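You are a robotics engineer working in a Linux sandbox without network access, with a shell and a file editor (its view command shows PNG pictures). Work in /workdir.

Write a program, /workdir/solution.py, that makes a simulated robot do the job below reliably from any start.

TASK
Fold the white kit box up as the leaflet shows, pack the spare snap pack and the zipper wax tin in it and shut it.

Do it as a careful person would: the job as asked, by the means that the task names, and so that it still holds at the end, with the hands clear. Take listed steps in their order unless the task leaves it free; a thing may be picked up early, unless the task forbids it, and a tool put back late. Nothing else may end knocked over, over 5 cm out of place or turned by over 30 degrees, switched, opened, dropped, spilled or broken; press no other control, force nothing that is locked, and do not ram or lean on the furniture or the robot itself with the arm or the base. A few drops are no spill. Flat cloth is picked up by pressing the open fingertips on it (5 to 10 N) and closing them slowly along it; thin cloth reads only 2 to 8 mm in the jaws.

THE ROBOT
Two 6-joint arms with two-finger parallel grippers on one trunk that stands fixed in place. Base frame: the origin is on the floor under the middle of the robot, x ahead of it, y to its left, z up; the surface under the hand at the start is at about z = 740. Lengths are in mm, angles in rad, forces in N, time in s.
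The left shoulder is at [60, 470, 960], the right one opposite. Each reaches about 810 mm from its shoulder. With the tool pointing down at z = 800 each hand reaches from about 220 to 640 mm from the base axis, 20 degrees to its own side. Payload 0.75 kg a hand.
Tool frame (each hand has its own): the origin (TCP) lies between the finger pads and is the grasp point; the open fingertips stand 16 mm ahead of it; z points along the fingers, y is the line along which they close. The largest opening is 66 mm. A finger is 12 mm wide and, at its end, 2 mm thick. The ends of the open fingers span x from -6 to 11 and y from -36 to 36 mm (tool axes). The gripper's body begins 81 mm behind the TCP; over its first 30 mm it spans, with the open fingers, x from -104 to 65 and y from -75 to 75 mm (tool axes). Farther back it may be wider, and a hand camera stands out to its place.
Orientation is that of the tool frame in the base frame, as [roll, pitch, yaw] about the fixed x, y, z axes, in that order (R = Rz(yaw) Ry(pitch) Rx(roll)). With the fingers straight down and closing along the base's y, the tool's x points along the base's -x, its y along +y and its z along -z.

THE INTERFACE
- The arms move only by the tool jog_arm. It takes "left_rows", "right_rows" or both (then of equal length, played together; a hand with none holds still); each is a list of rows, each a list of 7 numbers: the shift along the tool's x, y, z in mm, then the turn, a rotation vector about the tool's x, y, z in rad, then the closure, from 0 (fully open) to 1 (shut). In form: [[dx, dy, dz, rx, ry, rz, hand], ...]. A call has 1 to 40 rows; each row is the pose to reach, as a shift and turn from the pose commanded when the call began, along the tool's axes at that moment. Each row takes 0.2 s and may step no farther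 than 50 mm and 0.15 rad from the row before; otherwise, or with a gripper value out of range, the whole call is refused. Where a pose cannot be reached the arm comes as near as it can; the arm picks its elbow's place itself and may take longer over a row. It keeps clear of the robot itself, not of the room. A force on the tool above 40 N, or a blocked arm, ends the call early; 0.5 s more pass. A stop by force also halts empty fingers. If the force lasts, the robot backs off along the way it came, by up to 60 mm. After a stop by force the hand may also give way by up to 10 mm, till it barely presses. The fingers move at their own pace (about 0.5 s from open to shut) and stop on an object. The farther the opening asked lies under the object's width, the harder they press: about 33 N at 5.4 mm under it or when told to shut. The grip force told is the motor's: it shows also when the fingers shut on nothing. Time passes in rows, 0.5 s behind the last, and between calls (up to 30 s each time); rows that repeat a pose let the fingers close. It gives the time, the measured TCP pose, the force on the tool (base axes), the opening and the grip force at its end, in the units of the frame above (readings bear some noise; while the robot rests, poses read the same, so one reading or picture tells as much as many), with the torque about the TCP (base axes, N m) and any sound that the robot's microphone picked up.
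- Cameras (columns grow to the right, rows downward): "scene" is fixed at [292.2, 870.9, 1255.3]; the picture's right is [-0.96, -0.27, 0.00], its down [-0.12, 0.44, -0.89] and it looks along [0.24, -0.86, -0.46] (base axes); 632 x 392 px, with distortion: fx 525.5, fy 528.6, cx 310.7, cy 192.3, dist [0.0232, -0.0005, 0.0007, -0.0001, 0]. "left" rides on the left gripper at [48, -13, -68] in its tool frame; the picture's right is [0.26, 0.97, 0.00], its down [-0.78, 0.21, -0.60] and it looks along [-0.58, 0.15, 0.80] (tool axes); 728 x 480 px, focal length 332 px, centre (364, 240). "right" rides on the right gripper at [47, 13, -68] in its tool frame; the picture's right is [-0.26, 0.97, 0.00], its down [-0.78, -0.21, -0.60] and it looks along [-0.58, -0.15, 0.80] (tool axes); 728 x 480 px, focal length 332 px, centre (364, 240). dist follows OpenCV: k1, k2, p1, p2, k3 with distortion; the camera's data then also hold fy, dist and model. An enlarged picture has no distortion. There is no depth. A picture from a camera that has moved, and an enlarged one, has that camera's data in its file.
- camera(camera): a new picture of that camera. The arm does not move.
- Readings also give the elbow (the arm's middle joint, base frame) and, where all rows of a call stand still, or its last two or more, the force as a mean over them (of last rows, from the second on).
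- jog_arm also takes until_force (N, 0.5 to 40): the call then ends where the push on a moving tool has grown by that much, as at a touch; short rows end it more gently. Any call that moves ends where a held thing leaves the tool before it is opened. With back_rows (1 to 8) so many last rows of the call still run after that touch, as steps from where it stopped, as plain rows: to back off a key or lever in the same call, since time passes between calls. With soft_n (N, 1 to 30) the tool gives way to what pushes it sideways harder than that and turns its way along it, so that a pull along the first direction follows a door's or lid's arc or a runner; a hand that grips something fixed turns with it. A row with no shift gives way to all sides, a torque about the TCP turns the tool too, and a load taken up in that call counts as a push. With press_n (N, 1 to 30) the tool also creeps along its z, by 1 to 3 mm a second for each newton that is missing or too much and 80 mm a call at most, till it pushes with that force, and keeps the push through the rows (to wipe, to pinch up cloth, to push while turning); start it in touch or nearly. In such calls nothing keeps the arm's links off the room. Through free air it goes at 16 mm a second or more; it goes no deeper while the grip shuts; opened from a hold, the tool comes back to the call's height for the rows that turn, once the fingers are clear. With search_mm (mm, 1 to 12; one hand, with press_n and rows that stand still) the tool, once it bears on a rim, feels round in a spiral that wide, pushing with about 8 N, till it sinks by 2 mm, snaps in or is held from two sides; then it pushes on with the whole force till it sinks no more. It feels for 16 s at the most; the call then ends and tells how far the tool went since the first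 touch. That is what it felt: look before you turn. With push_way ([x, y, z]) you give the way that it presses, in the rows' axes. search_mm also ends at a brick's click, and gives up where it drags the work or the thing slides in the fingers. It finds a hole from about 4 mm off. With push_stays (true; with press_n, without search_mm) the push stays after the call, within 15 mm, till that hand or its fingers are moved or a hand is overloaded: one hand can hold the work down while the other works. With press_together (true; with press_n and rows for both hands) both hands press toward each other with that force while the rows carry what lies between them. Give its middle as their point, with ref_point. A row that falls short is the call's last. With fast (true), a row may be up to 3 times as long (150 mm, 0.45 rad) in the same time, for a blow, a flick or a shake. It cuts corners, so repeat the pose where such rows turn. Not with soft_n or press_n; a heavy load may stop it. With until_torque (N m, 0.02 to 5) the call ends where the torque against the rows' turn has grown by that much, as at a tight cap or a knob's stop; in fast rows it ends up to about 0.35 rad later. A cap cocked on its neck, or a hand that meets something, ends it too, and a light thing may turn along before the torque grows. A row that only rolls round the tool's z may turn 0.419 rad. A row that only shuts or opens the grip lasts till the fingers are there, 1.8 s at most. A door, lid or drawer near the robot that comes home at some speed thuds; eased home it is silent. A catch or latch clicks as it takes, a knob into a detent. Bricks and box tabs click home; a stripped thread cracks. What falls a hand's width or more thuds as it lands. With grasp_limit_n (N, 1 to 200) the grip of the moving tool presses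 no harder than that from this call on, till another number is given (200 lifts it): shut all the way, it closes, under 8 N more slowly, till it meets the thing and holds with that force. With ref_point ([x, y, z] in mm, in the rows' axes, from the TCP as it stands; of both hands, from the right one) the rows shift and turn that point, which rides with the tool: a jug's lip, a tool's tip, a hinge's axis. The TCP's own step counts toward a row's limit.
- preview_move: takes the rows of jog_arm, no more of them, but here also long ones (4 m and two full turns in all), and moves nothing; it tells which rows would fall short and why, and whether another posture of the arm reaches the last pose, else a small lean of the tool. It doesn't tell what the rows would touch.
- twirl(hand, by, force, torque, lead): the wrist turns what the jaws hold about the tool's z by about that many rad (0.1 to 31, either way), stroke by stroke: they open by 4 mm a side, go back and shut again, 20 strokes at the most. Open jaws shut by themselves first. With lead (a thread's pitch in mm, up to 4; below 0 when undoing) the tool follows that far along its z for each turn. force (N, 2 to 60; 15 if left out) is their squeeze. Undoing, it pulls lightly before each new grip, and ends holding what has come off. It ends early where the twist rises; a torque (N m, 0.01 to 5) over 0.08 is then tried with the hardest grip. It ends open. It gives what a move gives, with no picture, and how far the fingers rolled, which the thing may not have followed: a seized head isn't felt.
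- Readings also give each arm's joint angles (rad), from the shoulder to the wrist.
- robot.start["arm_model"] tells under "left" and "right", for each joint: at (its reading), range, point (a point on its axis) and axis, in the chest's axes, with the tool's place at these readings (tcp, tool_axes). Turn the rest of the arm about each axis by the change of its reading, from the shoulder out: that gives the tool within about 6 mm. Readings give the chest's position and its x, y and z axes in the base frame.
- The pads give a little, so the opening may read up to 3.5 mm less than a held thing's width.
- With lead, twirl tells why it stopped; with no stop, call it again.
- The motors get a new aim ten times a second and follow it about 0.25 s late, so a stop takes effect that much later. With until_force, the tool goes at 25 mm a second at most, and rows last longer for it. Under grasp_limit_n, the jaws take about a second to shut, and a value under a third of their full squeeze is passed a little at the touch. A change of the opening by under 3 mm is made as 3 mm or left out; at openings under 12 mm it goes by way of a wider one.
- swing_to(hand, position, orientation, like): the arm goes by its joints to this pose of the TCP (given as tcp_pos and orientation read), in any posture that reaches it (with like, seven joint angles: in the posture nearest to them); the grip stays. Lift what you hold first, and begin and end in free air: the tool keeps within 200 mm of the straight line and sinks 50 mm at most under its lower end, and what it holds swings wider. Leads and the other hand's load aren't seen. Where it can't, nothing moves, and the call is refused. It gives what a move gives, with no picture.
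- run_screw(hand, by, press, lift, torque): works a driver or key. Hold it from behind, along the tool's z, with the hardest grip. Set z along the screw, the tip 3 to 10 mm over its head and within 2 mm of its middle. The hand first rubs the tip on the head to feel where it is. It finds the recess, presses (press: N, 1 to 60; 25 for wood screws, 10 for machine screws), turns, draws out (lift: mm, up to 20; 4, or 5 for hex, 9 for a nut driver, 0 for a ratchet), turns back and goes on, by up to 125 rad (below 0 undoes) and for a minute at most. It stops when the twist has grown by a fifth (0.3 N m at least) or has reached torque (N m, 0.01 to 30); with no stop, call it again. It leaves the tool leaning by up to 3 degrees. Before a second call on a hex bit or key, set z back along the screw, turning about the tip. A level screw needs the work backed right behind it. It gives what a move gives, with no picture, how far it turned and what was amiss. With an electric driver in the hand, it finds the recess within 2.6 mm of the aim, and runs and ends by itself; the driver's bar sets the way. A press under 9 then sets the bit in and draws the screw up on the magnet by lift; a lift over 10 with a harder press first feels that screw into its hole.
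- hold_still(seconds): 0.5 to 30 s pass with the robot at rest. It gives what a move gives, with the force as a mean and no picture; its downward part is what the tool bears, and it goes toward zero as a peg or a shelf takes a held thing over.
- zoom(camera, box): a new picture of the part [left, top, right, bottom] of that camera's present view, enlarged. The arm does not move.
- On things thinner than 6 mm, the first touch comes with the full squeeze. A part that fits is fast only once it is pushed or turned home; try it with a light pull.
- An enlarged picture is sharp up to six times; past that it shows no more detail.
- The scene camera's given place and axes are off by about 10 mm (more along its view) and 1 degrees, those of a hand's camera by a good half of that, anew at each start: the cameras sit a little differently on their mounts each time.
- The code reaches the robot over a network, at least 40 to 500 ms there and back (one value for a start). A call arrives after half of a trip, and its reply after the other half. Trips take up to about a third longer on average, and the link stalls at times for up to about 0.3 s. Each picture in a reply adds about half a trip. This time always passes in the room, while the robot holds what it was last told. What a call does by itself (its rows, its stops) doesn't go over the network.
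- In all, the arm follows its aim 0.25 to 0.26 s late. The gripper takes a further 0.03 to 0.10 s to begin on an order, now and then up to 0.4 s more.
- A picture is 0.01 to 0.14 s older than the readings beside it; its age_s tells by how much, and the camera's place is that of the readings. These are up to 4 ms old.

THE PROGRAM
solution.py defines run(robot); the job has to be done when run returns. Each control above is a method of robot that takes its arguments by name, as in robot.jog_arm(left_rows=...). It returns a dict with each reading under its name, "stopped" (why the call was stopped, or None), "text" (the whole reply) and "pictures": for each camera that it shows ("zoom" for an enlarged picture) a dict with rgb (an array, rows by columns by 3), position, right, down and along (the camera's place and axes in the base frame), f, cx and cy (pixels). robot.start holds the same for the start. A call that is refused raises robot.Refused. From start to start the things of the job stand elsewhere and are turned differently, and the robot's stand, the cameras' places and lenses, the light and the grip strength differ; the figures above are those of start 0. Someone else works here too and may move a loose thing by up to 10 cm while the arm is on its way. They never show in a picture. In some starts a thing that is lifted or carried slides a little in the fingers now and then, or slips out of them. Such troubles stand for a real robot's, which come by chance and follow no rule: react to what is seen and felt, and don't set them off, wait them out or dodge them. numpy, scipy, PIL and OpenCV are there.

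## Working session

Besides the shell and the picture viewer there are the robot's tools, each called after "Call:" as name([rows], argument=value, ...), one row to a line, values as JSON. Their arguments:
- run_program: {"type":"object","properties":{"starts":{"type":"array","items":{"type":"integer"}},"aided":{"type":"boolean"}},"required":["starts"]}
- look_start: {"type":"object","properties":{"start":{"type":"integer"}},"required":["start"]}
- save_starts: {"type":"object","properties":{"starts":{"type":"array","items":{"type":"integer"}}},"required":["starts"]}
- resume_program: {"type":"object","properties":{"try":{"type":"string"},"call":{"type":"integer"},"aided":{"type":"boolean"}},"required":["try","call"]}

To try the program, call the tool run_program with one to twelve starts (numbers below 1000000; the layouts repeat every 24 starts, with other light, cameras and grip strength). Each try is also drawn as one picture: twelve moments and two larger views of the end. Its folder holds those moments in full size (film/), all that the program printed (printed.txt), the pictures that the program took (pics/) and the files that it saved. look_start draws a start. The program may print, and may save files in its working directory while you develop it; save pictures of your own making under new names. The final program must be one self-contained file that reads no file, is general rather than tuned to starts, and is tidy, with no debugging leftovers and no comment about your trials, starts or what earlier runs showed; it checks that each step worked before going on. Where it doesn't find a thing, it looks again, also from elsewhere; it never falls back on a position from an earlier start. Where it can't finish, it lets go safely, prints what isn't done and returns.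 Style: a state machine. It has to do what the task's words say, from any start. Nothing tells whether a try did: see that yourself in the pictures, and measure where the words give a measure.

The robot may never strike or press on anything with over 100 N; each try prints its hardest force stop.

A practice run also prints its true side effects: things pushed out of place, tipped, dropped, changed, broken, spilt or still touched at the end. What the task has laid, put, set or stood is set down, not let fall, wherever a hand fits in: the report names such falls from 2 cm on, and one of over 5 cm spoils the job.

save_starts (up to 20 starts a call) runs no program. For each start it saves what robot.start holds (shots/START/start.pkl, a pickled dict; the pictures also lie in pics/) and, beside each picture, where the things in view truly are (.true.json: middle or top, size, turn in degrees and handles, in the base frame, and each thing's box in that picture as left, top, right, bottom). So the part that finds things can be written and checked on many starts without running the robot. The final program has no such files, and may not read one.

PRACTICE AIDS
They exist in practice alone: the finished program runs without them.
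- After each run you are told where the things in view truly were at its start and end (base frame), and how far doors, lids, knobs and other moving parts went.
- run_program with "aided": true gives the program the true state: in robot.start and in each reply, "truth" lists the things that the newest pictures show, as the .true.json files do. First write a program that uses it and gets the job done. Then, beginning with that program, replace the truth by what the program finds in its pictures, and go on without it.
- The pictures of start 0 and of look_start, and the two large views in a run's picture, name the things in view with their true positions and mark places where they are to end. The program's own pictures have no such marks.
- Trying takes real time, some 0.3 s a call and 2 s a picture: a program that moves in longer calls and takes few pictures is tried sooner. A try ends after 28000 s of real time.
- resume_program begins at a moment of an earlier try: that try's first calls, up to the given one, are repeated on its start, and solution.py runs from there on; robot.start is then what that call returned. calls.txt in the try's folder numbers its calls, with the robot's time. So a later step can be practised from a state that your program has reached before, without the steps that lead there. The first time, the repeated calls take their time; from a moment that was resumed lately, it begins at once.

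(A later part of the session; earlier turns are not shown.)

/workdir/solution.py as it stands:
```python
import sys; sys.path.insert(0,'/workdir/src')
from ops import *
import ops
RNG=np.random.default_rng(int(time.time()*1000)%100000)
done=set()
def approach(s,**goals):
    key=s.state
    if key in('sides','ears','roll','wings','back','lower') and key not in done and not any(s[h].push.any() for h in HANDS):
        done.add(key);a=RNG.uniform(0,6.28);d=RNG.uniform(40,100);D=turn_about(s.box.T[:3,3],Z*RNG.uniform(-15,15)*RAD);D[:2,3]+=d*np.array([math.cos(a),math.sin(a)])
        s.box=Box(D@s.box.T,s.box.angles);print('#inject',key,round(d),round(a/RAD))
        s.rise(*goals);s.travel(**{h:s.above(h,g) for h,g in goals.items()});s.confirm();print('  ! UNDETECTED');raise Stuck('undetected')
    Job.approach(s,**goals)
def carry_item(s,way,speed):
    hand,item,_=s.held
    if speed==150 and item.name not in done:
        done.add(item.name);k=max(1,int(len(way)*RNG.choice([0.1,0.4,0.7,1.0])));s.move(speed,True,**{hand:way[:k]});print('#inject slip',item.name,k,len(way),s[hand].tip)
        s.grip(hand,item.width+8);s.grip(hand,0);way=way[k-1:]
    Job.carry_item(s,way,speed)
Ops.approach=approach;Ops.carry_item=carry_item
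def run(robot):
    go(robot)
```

```bash
cd /workdir && ls && wc -l src/*.py && cat dev.sh && cat build.py
```

```text
a1.py
a2.py
brief.py
build.py
dev.sh
ds.py
e.py
ed.py
fit0.py
fit1.py
fit2.py
fit3.py
fits.pkl
flaps.pkl
geo0.py
geo1.py
keep
lk.py
mean.npy
mock.py
mockall.sh
mont.py
pics
plan.py
rooms.pkl
runs
scenes.pkl
shots
solution.py
src
start0
t1.py
t10.py
t11.py
t12.py
t13.py
t14.py
t15.py
t16.py
t17.py
t18.py
t19.py
t2.py
t20.py
t21.py
t22.py
t23.py
t24.py
t25.py
t26.py
t27.py
t28.py
t29.py
t3.py
t30.py
t31.py
t32.py
t33.py
t34.py
t35.py
t36.py
t37.py
t38.py
t39.py
t4.py
t40.py
t41.py
t42.py
t43.py
t44.py
t45.py
t46.py
t47.py
t48.py
t49.py
t5.py
t6.py
t7.py
t8.py
t9.py
tk.sh
top.py
    75 src/base.py
    58 src/calib.py
   135 src/card.py
   353 src/craft.py
    86 src/dev.py
    27 src/dev2.py
    40 src/dev3.py
    42 src/hand0.py
   199 src/job.py
    32 src/kin0.py
   227 src/motion.py
   127 src/ops.py
   283 src/pack.py
   398 src/rig.py
    81 src/room.py
   276 src/sight.py
   115 src/space.py
    74 src/things.py
  2628 total
cat > /workdir/solution.py <<'F'
import sys; sys.path.insert(0,'/workdir/src')
from ops import *
def run(robot):
    go(robot)
F
"""python build.py [out]: the one-file program"""
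import re,sys
HEAD='''"""Folds the white kit box from its flat blank, packs the snap pack and the wax tin in it and shuts it.

The program keeps a model of the box (where it lies, and the angle of each crease) and fits it to the edges in its pictures
after every step. The flat blank first serves as a target to calibrate the arms and the cameras. One hand then holds the
card down while the other bends a panel past its place, so that the crease sets. The state machine is the class Job, at the end.
"""
import copy
import functools
import itertools
import math
from collections import Counter

import cv2
import numpy as np
from scipy import ndimage
from scipy.ndimage import map_coordinates
from scipy.optimize import least_squares
from scipy.spatial import ConvexHull
from scipy.spatial.transform import Rotation

'''
parts=[]
for m in 'base motion card sight calib space room things rig craft pack job'.split():
    s=open(f'/workdir/src/{m}.py').read()
    s=s[s.index('X, Y, Z = '):] if m=='base' else s.split('# ---8<---\n')[1]
    s=re.sub(r';self\.probe\([^\n]*\)','',s);s=re.sub(r'(?m)^ *self\.probe\([^\n]*\)\n','',s)
    parts.append(s.strip('\n')+'\n')
out=HEAD+'\n\n'.join(parts)
assert 'probe(' not in out
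open(sys.argv[1] if sys.argv[1:] else '/workdir/solution.py','w').write(out)
compile(out,'solution.py','exec');print(out.count('\n'),'lines; longest',max(map(len,out.splitlines())))
```

```bash
cd /workdir && cat src/base.py src/motion.py
```

```text
import copy
import math
import numpy as np
import cv2
from scipy.spatial.transform import Rotation

X, Y, Z = np.eye(3)
RAD = math.pi / 180


class Stuck(Exception):
    """A step cannot be done, or did not work."""


class Crowded(Stuck):
    """There is no room for a step."""


class GiveUp(Exception):
    """A step has failed too often."""


def unit(v):
    v = np.asarray(v, float)
    return v / np.linalg.norm(v)


def rot(vector):
    return cv2.Rodrigues(np.asarray(vector, float))[0]


def rotvec(matrix):
    axis = np.array([matrix[2, 1] - matrix[1, 2], matrix[0, 2] - matrix[2, 0], matrix[1, 0] - matrix[0, 1]]) / 2
    sine, cosine = np.linalg.norm(axis), (np.trace(matrix) - 1) / 2
    if cosine < -0.99:
        return Rotation.from_matrix(matrix).as_rotvec()
    return axis * (math.atan2(sine, cosine) / sine) if sine > 1e-12 else axis


def pose(R=None, p=(0, 0, 0)):
    T = np.eye(4)
    if R is not None:
        T[:3, :3] = R
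    T[:3, 3] = p
    return T


def inv(T):
    return pose(T[:3, :3].T, -T[:3, :3].T @ T[:3, 3])


def apply(T, points):
    return np.asarray(points, float) @ T[:3, :3].T + T[:3, 3]


def turn_about(point, vector):
    R = rot(vector)
    return pose(R, np.asarray(point, float) - R @ np.asarray(point, float))


def blend(A, B, t):
    return pose(A[:3, :3] @ rot(t * rotvec(A[:3, :3].T @ B[:3, :3])), (1 - t) * A[:3, 3] + t * B[:3, 3])


def axes(z, x=None, y=None):
    z = unit(z)
    if x is not None:
        x = unit(np.asarray(x, float) - z * (z @ x))
        return np.column_stack([x, np.cross(z, x), z])
    y = unit(np.asarray(y, float) - z * (z @ y))
    return np.column_stack([np.cross(y, z), y, z])


def wrap(a):
    return (a + math.pi) % (2 * math.pi) - math.pi
from base import *
# ---8<---
# ---------------------------------------------------------------- arms

HANDS = ("left", "right")
OTHER = {"left": "right", "right": "left"}
SHOULDER = {"left": np.array([60.0, 470, 960]), "right": np.array([60.0, -470, 960])}
UPPER_ARM, FOREARM, WRIST, ELBOW_OFFSET = 305.9, 300.0, 199.8, 0.1965
JOINT_LOW = np.array([-3.05, -1.7, 0.035, -3.05, -1.833, -3.05])
JOINT_HIGH = np.array([3.05, 1.222, 3.107, 3.05, 2.199, 3.05])
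STIFFNESS = np.array([43, 265, 227, 10, 37, 10]) * 1000.0
TIP = 16.0
OPEN = 66.0


def joints(hand, T):
    """Joint angles that put the tool at T (elbow up), stretched out where T is too far."""
    R = T[:3, :3]
    w = T[:3, 3] - WRIST * R[:, 2] - SHOULDER[hand]
    azimuth, radius = math.atan2(w[1], w[0]), math.hypot(w[0], w[1])
    d = min(max(math.hypot(radius, w[2]), 50), UPPER_ARM + FOREARM - 1e-6)
    bend = math.acos((d * d - UPPER_ARM ** 2 - FOREARM ** 2) / (2 * UPPER_ARM * FOREARM))
    lean = math.atan2(radius, w[2]) - math.atan2(FOREARM * math.sin(bend), UPPER_ARM + FOREARM * math.cos(bend))
    M = (rot(Z * azimuth) @ rot(Y * (lean + bend))).T @ R
    return np.array([azimuth, lean - ELBOW_OFFSET, bend + ELBOW_OFFSET, math.atan2(M[1, 2], M[0, 2]),
                     math.acos(min(max(M[2, 2], -1), 1)), math.atan2(M[2, 1], -M[2, 0])])


def chain(hand, q):
    """The axis of each joint, a point on it, and the tool's pose."""
    links = (0 * Z, rot(Y * ELBOW_OFFSET) @ Z * UPPER_ARM, FOREARM * Z, 0 * Z, 0 * Z, WRIST * Z)
    R, p, directions, points = np.eye(3), SHOULDER[hand], [], []
    for angle, axis, link in zip(q, (Z, Y, Y, Z, Y, Z), links):
        directions.append(R @ axis)
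        points.append(p)
        R = R @ rot(axis * angle)
        p = p + R @ link
    return np.array(directions), np.array(points), pose(R, p)


def forward(hand, q):
    return chain(hand, q)[2]


def tip_of(T):
    return apply(T, TIP * Z)


def widest_turn(hand, way):
    """The most that a joint turns from one step of a way to the next."""
    return np.abs(np.diff([joints(hand, step.T) for step in way], axis=0)).max()


def trailing(hand, T):
    """How far each joint trails its command by friction, when turning forward and when turning back."""
    radius = np.linalg.norm((T[:3, 3] - SHOULDER[hand])[:2])
    return (np.array([-3.5, 2, -2.5, -5, -4.5, -5]) / 1000,
            np.array([3.2, 6.7 + 0.072 * radius, 15.3, 5, 5, 5]) / 1000)


class Step:
    """A pose for the tool, with the opening of its fingers and the force that their tips are to push with."""

    def __init__(self, T, gap=None, push=(0, 0, 0)):
        self.T, self.gap, self.push = T, gap, np.array(push, float)

    def toward(self, other, t):
        return Step(blend(self.T, other.T, t), (1 - t) * self.gap + t * other.gap, (1 - t) * self.push + t * other.push)

    def shifted(self, shift):
        return Step(pose(p=shift) @ self.T, self.gap)


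class Arm:
    """Keeps track of one arm's command and leads it by the offsets, friction and softness of its joints."""

    def __init__(self, hand, reading):
        self.hand = hand
        self.offset = np.zeros(6)
        self.read(reading)
        self.aim = Step(self.told, self.gap)
        self.push = np.zeros(3)

    def read(self, reading):
        R = Rotation.from_euler("xyz", reading[self.hand + "_orientation"]).as_matrix()
        self.told = pose(R, reading[self.hand + "_tcp_pos"])
        self.q = joints(self.hand, self.told)
        self.gap = reading[self.hand + "_finger_gap"]
        self.force = np.array(reading[self.hand + "_ft_force"], float)

    @property
    def now(self):
        return forward(self.hand, self.q + self.offset)

    @property
    def tip(self):
        return tip_of(self.now)

    @property
    def step(self):
        return Step(self.now, self.aim.gap, self.push)

    def astray(self):
        """Whether the tool is farther from its command than the softness of the joints explains."""
        D = inv(self.aim.T) @ self.told
        return np.linalg.norm(D[:3, 3]) > 25 or np.linalg.norm(rotvec(D[:3, :3])) > 0.12

    def spare(self, T):
        """How far (rad) the arm is at T from its nearest limit or dead point; negative if T is out of reach."""
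        q = joints(self.hand, T)
        told = q - self.offset
        return min((told - JOINT_LOW).min() - 0.08, (JOINT_HIGH - told).min() - 0.08, min(q[4], told[4]) - 0.2,
                   min(q[2], told[2]) - ELBOW_OFFSET - 0.2)

    def loaded(self, step):
        """The joint readings that the motors have to aim at for a step, friction aside."""
        q = joints(self.hand, step.T)
        if step.push.any():
            directions, points, _ = chain(self.hand, q)
            q = q + np.cross(directions, tip_of(step.T) - points) @ step.push / STIFFNESS
        return q - self.offset

    def lead(self, steps):
        """Commands that make the tool pass through the steps."""
        last = self.loaded(self.step)
        lag = wrap(last - joints(self.hand, self.aim.T))
        self.way = np.zeros(6)
        commands = []
        for step in steps:
            q = self.loaded(step)
            change = wrap(q - last)
            moved = np.abs(change) > 0.0015
            self.way[moved] = np.sign(change[moved])
            last = np.where(moved, q, last)
            ahead, back = trailing(self.hand, step.T)
            lag = np.where(self.way > 0, ahead, np.where(self.way < 0, back, lag))
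            commands.append(Step(forward(self.hand, q - lag), step.gap))
        self.push = steps[-1].push
        return commands

    def relearn(self):
        """After a move through free air, the reading tells where the command must lie."""
        ahead, back = trailing(self.hand, self.told)
        lag = np.clip(wrap(self.q - joints(self.hand, self.aim.T)), ahead, back)
        lag = np.where(self.way > 0, ahead, np.where(self.way < 0, back, lag))
        self.aim = Step(forward(self.hand, self.q - lag), self.aim.gap)


def between(paths, mm, rad):
    """Fills in equally long lists of steps so that no hand goes farther than mm or rad at a time."""
    filled = {hand: [] for hand in paths}
    for i in range(1, len(next(iter(paths.values())))):
        count = 1
        for path in paths.values():
            a, b = path[i - 1], path[i]
            D = inv(a.T) @ b.T
            count = max(count, math.ceil(np.linalg.norm(D[:3, 3]) / mm), math.ceil(np.linalg.norm(b.push - a.push) / 4),
                        math.ceil(np.linalg.norm(rotvec(D[:3, :3])) / rad))
        for hand, path in paths.items():
            filled[hand] += [path[i - 1].toward(path[i], (k + 1) / count) for k in range(count)]
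    return filled


class Arms:
    def __init__(self, robot):
        self.robot = robot
        self.arm = {hand: Arm(hand, robot.start) for hand in HANDS}
        self.clicks = 0
        self.take(robot.start)

    def __getitem__(self, hand):
        return self.arm[hand]

    def take(self, reply):
        self.reply = reply
        self.clicks += sum(line.count("click") for line in reply.get("text", "").splitlines() if line.startswith("heard"))
        for hand, arm in self.arm.items():
            if hand + "_tcp_pos" in reply:
                arm.read(reply)
        return reply

    def send(self, commands, **options):
        """Plays commands; returns False if the robot stopped early or ended short of them."""
        commands = between({hand: [self[hand].aim] + path for hand, path in commands.items()}, 48, 0.145)
        for first in range(0, len(next(iter(commands.values()))), 40):
            rows = {}
            for hand, path in commands.items():
                rows[hand + "_rows"] = []
                for step in path[first:first + 40]:
                    D = inv(self[hand].aim.T) @ step.T
                    row = [*D[:3, 3], *rotvec(D[:3, :3]), np.clip(1 - step.gap / OPEN, 0, 1)]
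                    rows[hand + "_rows"].append([float(value) for value in row])
            self.take(self.robot.jog_arm(**rows, **options))
            for hand, path in commands.items():
                self[hand].aim = path[:first + 40][-1]
            if self.reply["stopped"] or "out of reach" in self.reply["text"] and any(self[hand].astray() for hand in commands):
                for hand in commands:
                    self[hand].aim, self[hand].push = Step(self[hand].told, self[hand].aim.gap), np.zeros(3)
                return False
        return True

    def move(self, speed, free=False, **paths):
        """Moves the tools through their lists of steps, at speed in mm/s; free says that they end touching nothing."""
        paths = {hand: [self[hand].step] + path for hand, path in paths.items()}
        wanted = between(paths, speed * 0.2, min(0.12, 0.02 + speed * 0.001))
        done = self.send({hand: self[hand].lead(path) for hand, path in wanted.items()})
        if done and free:
            for hand in paths:
                self[hand].relearn()
        return done

    def place(self, speed, within=1.5, **paths):
        """A move through free air that is corrected until the fingertips are read at their goal."""
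        done = self.move(speed, True, **paths)
        for _ in range(2):
            paths = {hand: path[-1:] for hand, path in paths.items()
                     if np.linalg.norm(self[hand].tip - tip_of(path[-1].T)) > within}
            if not done or not paths:
                break
            done = self.move(speed, True, **paths)
        return done

    def grip(self, hand, gap, **options):
        return self.send({hand: [Step(self[hand].aim.T, gap)]}, **options)

    def wait(self, seconds):
        self.take(self.robot.hold_still(seconds=seconds))
```

```bash
cd /workdir && cat src/pack.py
```

```text
from craft import *
# ---8<---
# ---------------------------------------------------------------- packing and shutting

SQUEEZE = 14.0
FLAP = 45.8
TUCK_SLOPE = 150


class Packer(Folder):
    """Puts the things into the box and shuts it."""

    def __init__(self, robot):
        super().__init__(robot)
        self.held = self.on_lid = None

    # -- packing

    def lies_inside(self, item):
        """Whether the thing lies on the box's floor, clear of where the wings and the flap come down."""
        corners = apply(inv(self.box.T) @ item.T, item.corners)
        return np.abs(corners[:, 0]).max() < 75 and np.abs(corners[:, 1] - 5).max() < 56

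    def places_inside(self, item):
        """Where on the box's floor the thing may be put, beside what lies there already."""
        taken = [apply(inv(self.box.T) @ other.T, other.corners)[:, 0] for other in self.items
                 if other is not item and other.packed]
        half, places = item.corners[:, 0].max(), []
        for side in (1, -1):
            inner = max((side * corners).max() for corners in taken) if taken else -np.inf
            if inner + 2 * half + 5 < 72:
                across = np.clip((inner + 72) / 2, abs(item.across), 70 - half) if taken else abs(item.across)
                places.append(self.box.T @ pose(p=[side * across, 3, 2 * HALF_CARD]))
        return places

    def places_aside(self, item):
        """Free places on the table, as far out along its edge as each hand reaches on its own side."""
        trial, places = self.without(item), []
        taken = np.vstack([card_points(self.box), trial.obstacles])
        spots = sorted(itertools.product(range(50, 320, 10), range(330, 900, 10)), key=lambda spot: 2 * spot[0] - spot[1])
        grasps = [grasp for grasp, turns in item.grasps() if 0 in turns]
        for hand, side in zip(HANDS, (1, -1)):
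            points = filter(self.room.bare, (self.table_point(depth, side * across) for depth, across in spots))
            poses = (pose(rot(Z * turn * RAD), point) for point in points for turn in range(0, 180, 15))
            free = (T for T in poses if (np.abs(apply(inv(T), taken)) - item.corners.max(0))[:, :2].max(1).min() > 10)
            reached = (T for T in free if any(trial.allowed(hand, [Step(pose(p=up * Z) @ T @ grasp, OPEN) for up in (0, 80)])
                                              for grasp in grasps))
            places += itertools.islice(reached, 4)
        return places

    def without(self, item, leeway=0):
        """The same scene, in which the thing is no obstacle and the hand may go so much nearer to the table's back."""
        trial = copy.copy(self)
        trial.items = [other for other in self.items if other is not item]
        trial.room = copy.copy(self.room)
        trial.room.back += leeway
        return trial

    def plan_transfer(self, item, places):
        """A hand, and its poses for taking the thing and for setting it down at one of the places."""
        trial = self.without(item, 10 * item.put)
        walls, options = standing(self.box), []

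        def fits(hand, step, room):
            return trial.allowed(hand, [step, step.shifted(80 * Z)]) and clearance(hand, step, walls) > room
        for hand, (grasp, turns) in itertools.product(HANDS, item.grasps()):
            pick = next((step for gap in (OPEN, item.width + 10) if fits(hand, step := Step(item.T @ grasp, gap), 3)), None)
            for turn, place in itertools.product(turns, places) if pick else ():
                put = Step(place @ pose(rot(Z * turn * RAD)) @ grasp, item.width + 9)
                if fits(hand, put, 1):
                    spare = min(0.3, *(self[hand].spare(step.T) for step in (pick, put)))
                    wrist = abs(joints(hand, pick.T)[5] - joints(hand, put.T)[5])
                    options.append((spare - 2 * (1 + grasp[2, 2]) - 0.03 * wrist, hand, pick, put))
        if not options:
            raise Stuck(f"no hand can take the {item.name} to its place")
        return max(options, key=lambda option: option[0])[1:]

    def can_transfer(self, item, places):
        return bool(self.imagine(self.box, lambda rig: rig.plan_transfer(item, places)))

    def aim_at(self, hand, item):
        """Looks at the thing from the hand above it; tells whether it lies where it was thought to."""
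        view = self.picture(hand)
        share, T = item.fit(view, item.T, 10)
        if share < 0.5:
            self.spot_items([view, self.picture("scene")])
            return False
        moved, item.T = offset(T, item.T), T
        return np.linalg.norm(moved[:2]) < 8 and abs(moved[5]) < 0.15

    def transfer(self, item, places):
        """Takes the thing and sets it down at one of the places, carrying it as low as the walls allow."""
        for _ in range(4):
            hand, pick, put = self.plan_transfer(item, places)
            self.approach(**{hand: pick.shifted(70 * Z)})
            before = item.T
            if self.aim_at(hand, item):
                break
            if not item.seen:
                raise Stuck(f"the {item.name} is no longer there")
        else:
            raise Stuck(f"the {item.name} does not stay in one place")
        pick = Step(item.T @ inv(before) @ pick.T, pick.gap)
        self.place(60, **{hand: [pick.shifted(30 * Z), pick]})
        self.grip(hand, 0, grasp_limit_n=SQUEEZE)
        self.held, item.put = (hand, item, pick), False
        self.probe(hand, pick)
        self.carry_item([Step(pick.shifted(70 * Z).T, 0.0)], 80)
        self.set_down(put, self.confirm)
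        item.put = True
        self.park(hand)

    def holds_item(self):
        hand, item, _ = self.held
        return item.width - 7 < self[hand].gap < item.width + 4

    def carry_item(self, way, speed):
        hand, item, _ = self.held
        if not (self.holds_item() and self.place(speed, 2.5, **{hand: way}) and self.holds_item()):
            raise Stuck(f"the {item.name} is not in the fingers")

    def set_down(self, put, check=None):
        """Takes the held thing over the walls to a place, lowers it until it is borne there, and lets it go."""
        hand, item, pick = self.held
        self.carry_item(self.route(hand, self[hand].step, Step(put.shifted(68 * Z).T, 0.0), 1, TABLE + 72), 150)
        if check:
            check()
        self.carry_item([Step(put.shifted(8 * Z).T, 0.0)], 60)
        self.move(20, **{hand: [Step(put.T, 0.0, -1.5 * Z)]})
        self.probe(hand, put)
        self.grip(hand, put.gap, grasp_limit_n=200)
        self.held, item.T = None, put.T @ inv(pick.T) @ item.T
        self.move(60, True, **{hand: [self[hand].step.shifted(70 * Z)]})

    def plan_fetch(self, item, places):
        """A way for a fingertip to draw a far thing over the table to where a hand can take it to one of the places."""
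        top = apply(item.T, THICKNESS * Z) - 8 * lift(self.room.inward)
        trial = self.without(item, max(10, self.room.depth(top) + 28 - self.room.back))
        others = np.vstack([card_points(self.box), trial.obstacles])
        hand = min(HANDS, key=lambda hand: np.linalg.norm(top - SHOULDER[hand]))
        heading, there = heading_of(top - SHOULDER[hand]), copy.copy(item)
        shifts = [rot(Z * (heading + turn) * RAD) @ X * -far for far in range(50, 200, 35) for turn in range(-75, 76, 15)]
        room = min(48, np.linalg.norm((others - top)[:, :2], axis=1).min() - 3)
        shifts.sort(key=lambda shift: max(500, np.linalg.norm((top + shift - SHOULDER[hand])[:2])) + 0.2 * np.linalg.norm(shift))
        for shift in shifts:
            there.T = pose(p=0.8 * shift) @ item.T
            gaps = np.linalg.norm((others[:, None] - [top + shift * t for t in (0.25, 0.5, 0.75, 1)])[..., :2], axis=-1)
            if gaps.min() < room or self.room.depth(top + shift) < 60 or not self.without(item).can_transfer(there, places):
                continue
            for pitch, swing, roll in itertools.product((75, 65, 58, 52), (0, -15, 15), (0, 90, -90, 150, -150)):
                way = [fingertip(pointing(heading + swing, pitch, roll), top + shift * t) for t in np.linspace(0, 1, 5)]
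                way.insert(0, Step(way[0].shifted(60 * Z).T, OPEN))
                if trial.allowed(hand, way) and widest_turn(hand, way) < 0.8:
                    if all(clearance(hand, step, standing(self.box)) > 8 for step in way):
                        return hand, way
        raise Stuck(f"the {item.name} is out of reach")

    def fetch(self, item, places):
        hand, (over, *way) = self.plan_fetch(item, places)
        self.approach(**{hand: over})
        before = item.T
        if self.aim_at(hand, item):
            way = [step.shifted(item.T[:3, 3] - before[:3, 3]) for step in way]
            self.place(60, **{hand: [way[0].shifted(10 * Z)]})
            self.move(30, **{hand: [way[0], Step(way[0].T, 0.0, -6 * Z)]})
            self.move(50, **{hand: [Step(step.T, 0.0, -6 * Z) for step in way[1:]]})
            self.release(hand)
        self.park(hand)

    # -- shutting

    def slope(self):
        return self.box.angles["back"] + self.box.angles["lid"]

    def closed_to(self, slope, flap=None):
        """The box with its lid turned so far over from flat, the back wall having gone first."""
        back = min(90, slope - ramp(slope, (40, 0), (100, 10)))
        return self.box.bent({"back": back, "lid": slope - back, "flap": flap or self.box.angles["flap"]})

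    def closer(self, slope, swing, flip):
        """The shut fingers on the outside of the lid. They begin at its end and slide toward its crease."""
        point = apply(self.closed_to(slope).frames()["lid"], [0, LID_END - ramp(slope, (60, 12), (125, 63)), -HALF_CARD])
        R = Crease(self.box, "back").facing(ramp(slope, (90, 32), (150, 50)), swing, flip)
        return Step(holding(R, [2.5, 0, TIP], point), 0.0)

    def tucks(self, top):
        """Ways for the free hand: a fence before the front wall, then the upright back of a finger pushes the flap's edge in."""
        crease, back = Crease(self.box, "front"), self.box.T[:3, 1]
        box = self.box if abs(self.slope() - TUCK_SLOPE) < 8 else self.closed_to(TUCK_SLOPE)
        first = np.clip(box.angles["flap"], 50, 70) - 12
        edges = [apply(box.bent({"flap": flap}).frames()["flap"], [0, LID_END + FLAP, -HALF_CARD])
                 for flap in np.linspace(first, top + TUCK_SLOPE - box.angles["back"] - box.angles["lid"], 8)]
        points = [edge - min(below, edge[2] - TABLE - 64) * Z for edge, below in zip(edges, np.linspace(7, 12, 8))]
        for swing, flip, pitch in itertools.product(SWINGS, (90, -90), (45, 55)):
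            low, steep = (crease.facing(p, swing, flip) for p in (pitch, 72))
            corner = [2.5, math.copysign(2, steep[:, 1] @ back), TIP]
            fence = Step(holding(low, corner, self.box.point(0, -69, 45)), 0.0)
            arc = [Step(holding(steep, corner, point), 0.0) for point in points]
            yield [fence.shifted(-30 * back), fence], [arc[0].shifted(-25 * back)], arc

    def plan_tuck(self, hand, turned, top):
        """The free hand's way, clear of the hand on the lid."""
        swept = np.vstack([standing(self.closed_to(slope), ["front", "top", "inner"]) for slope in range(110, TUCK_SLOPE + 1, 8)])
        taken = Sweep(hand, [self.closer(slope, *turned) for slope in (TUCK_SLOPE, 166)])
        ways = ((fence, start, arc) for fence, start, arc in self.tucks(top)
                if taken.leaves(arc[-1]) > 6 and clearance(OTHER[hand], fence[-1], swept) > 5)
        return self.choose(OTHER[hand], ways, standing(self.box, carried_by("back")), 0)

    def plan_shut(self):
        """The hand for the lid and how it is turned, and the other hand's way to its place as a fence."""
        hand = Crease(self.box, "back").hand()
        for turned in itertools.product(SWINGS, (90, -90)):
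            way = [self.closer(slope, *turned) for slope in np.linspace(25, 180, 12)]
            if self.passable(hand, way):
                if tuck := self.imagine(self.box, lambda rig: rig.plan_tuck(hand, turned, 112)):
                    return hand, turned, tuck[0]
        raise Stuck("the hands have no room to shut the box")

    def insist(self, hand, goal, way, forces):
        """Pushes harder while the fingertip stays behind its goal; gives how far behind it is in the end."""
        for force in forces:
            if (tip_of(goal.T) - self[hand].tip) @ way > 2.5:
                self.probe(hand, goal)
                self.work(20, hand, [Step(goal.T, 0.0, force * way)])
        self.probe(hand, goal)
        return (tip_of(goal.T) - self[hand].tip) @ way

    def turn_lid(self, slope, speed, forces):
        """Takes the finger on the lid to a slope, bearing down with one force after the other; tells whether the lid came along."""
        hand, turned = self.on_lid
        slopes = np.linspace(self.slope(), slope, 2 + round(abs(slope - self.slope()) / 10))[1:]
        way = [Step(self.closer(s, *turned).T, 0.0, -forces[0] * Z) for s in slopes]
        self.unsure = ["back", "lid"]
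        self.work(speed, hand, way)
        self.box = self.closed_to(slope)
        return self.insist(hand, way[-1], -Z, forces[1:]) < 5

    def reach_for_lid(self):
        """Sets one hand behind the lid and the other as a fence before the front wall; gives the fence's way back."""
        hand, turned, fence = self.arrange(lambda rig: rig.plan_shut(), *STATIONS["lid"])
        first = self.closer(self.slope() - 15, *turned)
        self.on_lid = hand, turned
        self.approach(**{hand: first.shifted(30 * self.box.T[:3, 1]), OTHER[hand]: fence[0]})
        self.place(50, **{hand: [first], OTHER[hand]: fence[1:]})
        return {OTHER[hand]: fence[:1]}

    def lower_lid(self):
        """Pushes the back wall upright and the lid over until its flap hangs just above the front wall."""
        away = self.reach_for_lid()
        self.turn_lid(TUCK_SLOPE, 40, (0, 1.5, 3, 5, 7))
        self.move(60, True, **away)

    def tuck_flap(self, top):
        """Bends the flap in with the free hand and lowers the lid with it; tells whether the lid went down freely."""
        hand, back = OTHER[self.on_lid[0]], self.box.T[:3, 1]
        fence, start, arc = self.plan_tuck(*self.on_lid, top)
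        if widest_turn(hand, [self[hand].step] + start) > 1.5:
            self.approach(**{hand: start[0]})
        self.place(60, **{hand: start})
        self.work(25, hand, arc)
        self.insist(hand, arc[-1], back, (0.7, 1.4, 2.1))
        free = self.turn_lid(166, 20, (3, 5, 7, 9))
        self.move(50, True, **{hand: [arc[-1].shifted(10 * Z - 45 * back), Step(fence[0].shifted(-30 * back).T, OPEN)]})
        return free

    def flap_inside(self):
        """Whether the front wall looks even. A flap that sticks out ends there in a bright edge, with a shadow under it."""
        view = self.picture(OTHER[self.on_lid[0]])
        across, height = np.meshgrid(np.arange(-56, 57, 4), np.arange(8, 47))
        colours, seen = view.colours(apply(self.box.T, np.stack([across, np.full(across.shape, -68), height], -1)))
        light = np.log(colours.mean(-1)[:, seen.all(0)] + 8)
        return light.size > 0 and np.median(light[4:] - light[:-4], axis=1).max() < 0.8

    def press_lid(self):
        hand, turned = self.on_lid
        self.turn_lid(180, 20, (0, 2, 4, 6))
        self.move(20, **{hand: [Step(self.closer(180, *turned).T, 0.0, self[hand].push - 3 * Z)]})
        self.probe(hand)
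        self.wait(6)
        self.box = self.box.bent(SHUT)
        self.release(hand)
        self.park(OTHER[hand])
        self.park(hand)
```

```bash
cd /workdir && cat src/job.py; cat t49.py
```

```text
from pack import *
# ---8<---
# ---------------------------------------------------------------- the job

# For each kind of panel: how far it is turned, for how many seconds, how far at most, where it should come to rest, and where at least.
BENDS = {"side": (158, 6, 168, 88.5, 85), "front": (92, 3, 92, 45, 28), "wing": (168, 5, 176, 97, 92),
         "flap": (120, 2, 135, 60, 48), "back": (97, 4, 100, 40, 28)}
ATTEMPTS = 7
# The states that do the job, in their order, and what each does.
STEPS = {"survey": "finding the box", "sides": "raising the sides", "ears": "turning the ears in", "front": "raising the front wall",
         "roll": "rolling the front wall in", "lock": "locking its tabs", "wings": "folding the lid's wings",
         "flap": "folding the lid's flap", "back": "raising the back wall", "pack": "packing the snap pack and the tin",
         "lower": "lowering the lid", "tuck": "tucking the flap in", "shut": "pressing the lid shut"}


class Job(Packer):
    """The state machine. Each state does one thing, looks at the result, and names the state to go on with."""

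    def __init__(self, robot):
        super().__init__(robot)
        self.tops = {name: bend[0] for name, bend in BENDS.items()}
        self.attempts = Counter()
        self.state = "survey"

    def attempt(self, what):
        self.attempts[what] += 1
        if self.attempts[what] > ATTEMPTS:
            raise GiveUp(f"{what} did not work")

    def bend(self, *names):
        """Folds the first of the panels that does not stand high enough yet; tells whether there was one."""
        _, seconds, most, rest, least = BENDS[kind(names[0])]
        for name in names:
            if self.box.angles[name] < least:
                self.attempt(f"folding {name}")
                self.turn_up(name, self.tops[kind(name)], seconds, rest)
                self.look()
                self.misses[name] += self.box.angles[name] < 10
                if self.box.angles[name] > 0.7 * rest:
                    self.tops[kind(name)] = min(most, self.tops[kind(name)] + (rest - self.box.angles[name]) / SET)
                return True
        return False

    def survey(self):
        self.attempt(STEPS["survey"])
        self.calibrate()
        self.look()
        return "sides"

    def sides(self):
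        return "sides" if self.bend(("side", -1), ("side", 1)) else "ears"

    def ears(self):
        for s, w in itertools.product((-1, 1), (1, -1)):
            if self.box.angles["ear", s, w] < 65:
                self.attempt(f"folding {'ear', s, w}")
                self.fold_ear(s, w)
                self.look()
                return "ears"
        return "front"

    def front(self):
        return "front" if self.bend("front") else "roll"

    def roll(self):
        self.attempt(STEPS["roll"])
        self.roll_front()
        return "lock" if self.stays_rolled() else "roll"

    def stays_rolled(self):
        self.box = self.box.bent(ROLLED)
        self.unsure = ["front"] if self.clicks >= 2 else ["front", "top", "inner"]
        self.look()
        if rolled := self.box.angles["front"] > 80 and self.curl() > 150:
            self.box = self.box.bent(ROLLED)
        return rolled

    def lock(self):
        """Presses the tabs home. If their clicks are not heard, it presses over each and looks whether the wall stays rolled."""
        self.attempt(STEPS["lock"])
        for across in (0, 47, -47):
            self.lock_tabs(across)
            if self.clicks >= 2:
                break
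        return "wings" if self.stays_rolled() else "roll"

    def wings(self):
        return "wings" if self.bend(("wing", -1), ("wing", 1)) else "flap"

    def flap(self):
        return "flap" if self.bend("flap") else "back"

    def back(self):
        return "back" if self.bend("back") else "pack"

    def pack(self):
        for item in self.items:
            if not item.seen:
                self.search(item)
            item.packed = item.put and self.lies_inside(item)
        if not any(item.packed for item in self.items):
            self.arrange(lambda rig: rig.plan_shut(), *STATIONS["lid"])
        if not (left := [item for item in self.items if not item.packed]):
            return "lower"
        item = min(left, key=lambda item: (not self.can_transfer(item, self.places_inside(item)), self.room.depth(item.T[:3, 3])))
        if not self.can_transfer(item, self.places_inside(item)):
            self.arrange(lambda rig: rig.plan_fetch(item, rig.places_inside(item)), *STATIONS["lid"])
        self.shift(item, self.places_inside(item))
        return "pack"

    def shift(self, item, places):
        """Takes a thing to one of the places, or draws it nearer if it lies too far off for that."""
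        if self.can_transfer(item, places):
            self.attempt(f"taking the {item.name}")
            self.transfer(item, places)
        else:
            self.attempt(f"drawing the {item.name} nearer")
            self.fetch(item, places)
        self.look()

    def lower(self):
        self.attempt(STEPS["lower"])
        if self.slope() > 159:
            self.reach_for_lid()
            return "shut"
        self.lower_lid()
        return "tuck"

    def tuck(self):
        self.attempt(STEPS["tuck"])
        self.follow()
        self.unsure = ["back", "lid"]
        if self.tuck_flap(min(121, 106 + 3 * self.attempts[STEPS["tuck"]])) and self.flap_inside():
            return "shut"
        self.turn_lid(TUCK_SLOPE - 2, 20, [0])
        return "tuck"

    def shut(self):
        self.press_lid()
        self.wait(3)
        self.look()
        return "done" if self.slope() > 172 else "lower"

    def make_room(self):
        """Sets the things to pack aside, out of the way of the folding."""
        for item in self.items:
            if not item.seen:
                self.search(item)
        if all(item.put for item in self.items):
            raise Stuck("there is no place on the table where the hands have room for it")
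        while loose := [item for item in self.items if not item.put]:
            item = min(loose, key=lambda item: self.room.depth(item.T[:3, 3]))
            self.shift(item, self.places_aside(item))
        return self.state

    def recover(self):
        self.back_off()
        if self.state != "survey":
            self.look()
        return "lower" if self.state in ("tuck", "shut") else self.state

    def back_off(self):
        """Puts back a thing that is still held, lets go of the card, and takes the hands away."""
        if self.held and self.holds_item():
            self.set_down(self.held[2])
        self.held = None
        for hand in HANDS:
            self.grip(hand, min(OPEN, self[hand].gap + 20), grasp_limit_n=200)
        self.park(*HANDS)

    def run(self):
        """Goes from state to state. After a trouble it takes the hands away, looks, and takes the state up again."""
        step = None
        while self.state != "done":
            try:
                self.state, step = (step or getattr(self, self.state))(), None
            except Crowded:
                step = self.make_room
            except (Stuck, ValueError, self.robot.Refused) as trouble:
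                print(f"While {STEPS[self.state]}: {trouble}.")
                self.attempt(f"getting on with {STEPS[self.state]}")
                step = self.recover

    def give_up(self, reason):
        left = list(STEPS.values())[list(STEPS).index(self.state):]
        print(f"Giving up, as {reason}. Not done: {', '.join(left)}.")
        try:
            self.back_off()
        except (Stuck, self.robot.Refused) as trouble:
            print(f"The hands are not clear: {trouble}.")


def run(robot):
    job = Job(robot)
    try:
        job.run()
        print("The box is folded, packed and shut.")
    except GiveUp as reason:
        job.give_up(reason)
from plan import *
class R: start={}
b=Ops.load(R,'runs/075_start39/state_744.pkl');h,turned,f=b.plan_shut();print(h,turned,b[h].offset*57)
for s in np.linspace(25,180,12): print(round(s),np.degrees(joints(h,b.closer(s,*turned).T)))
```

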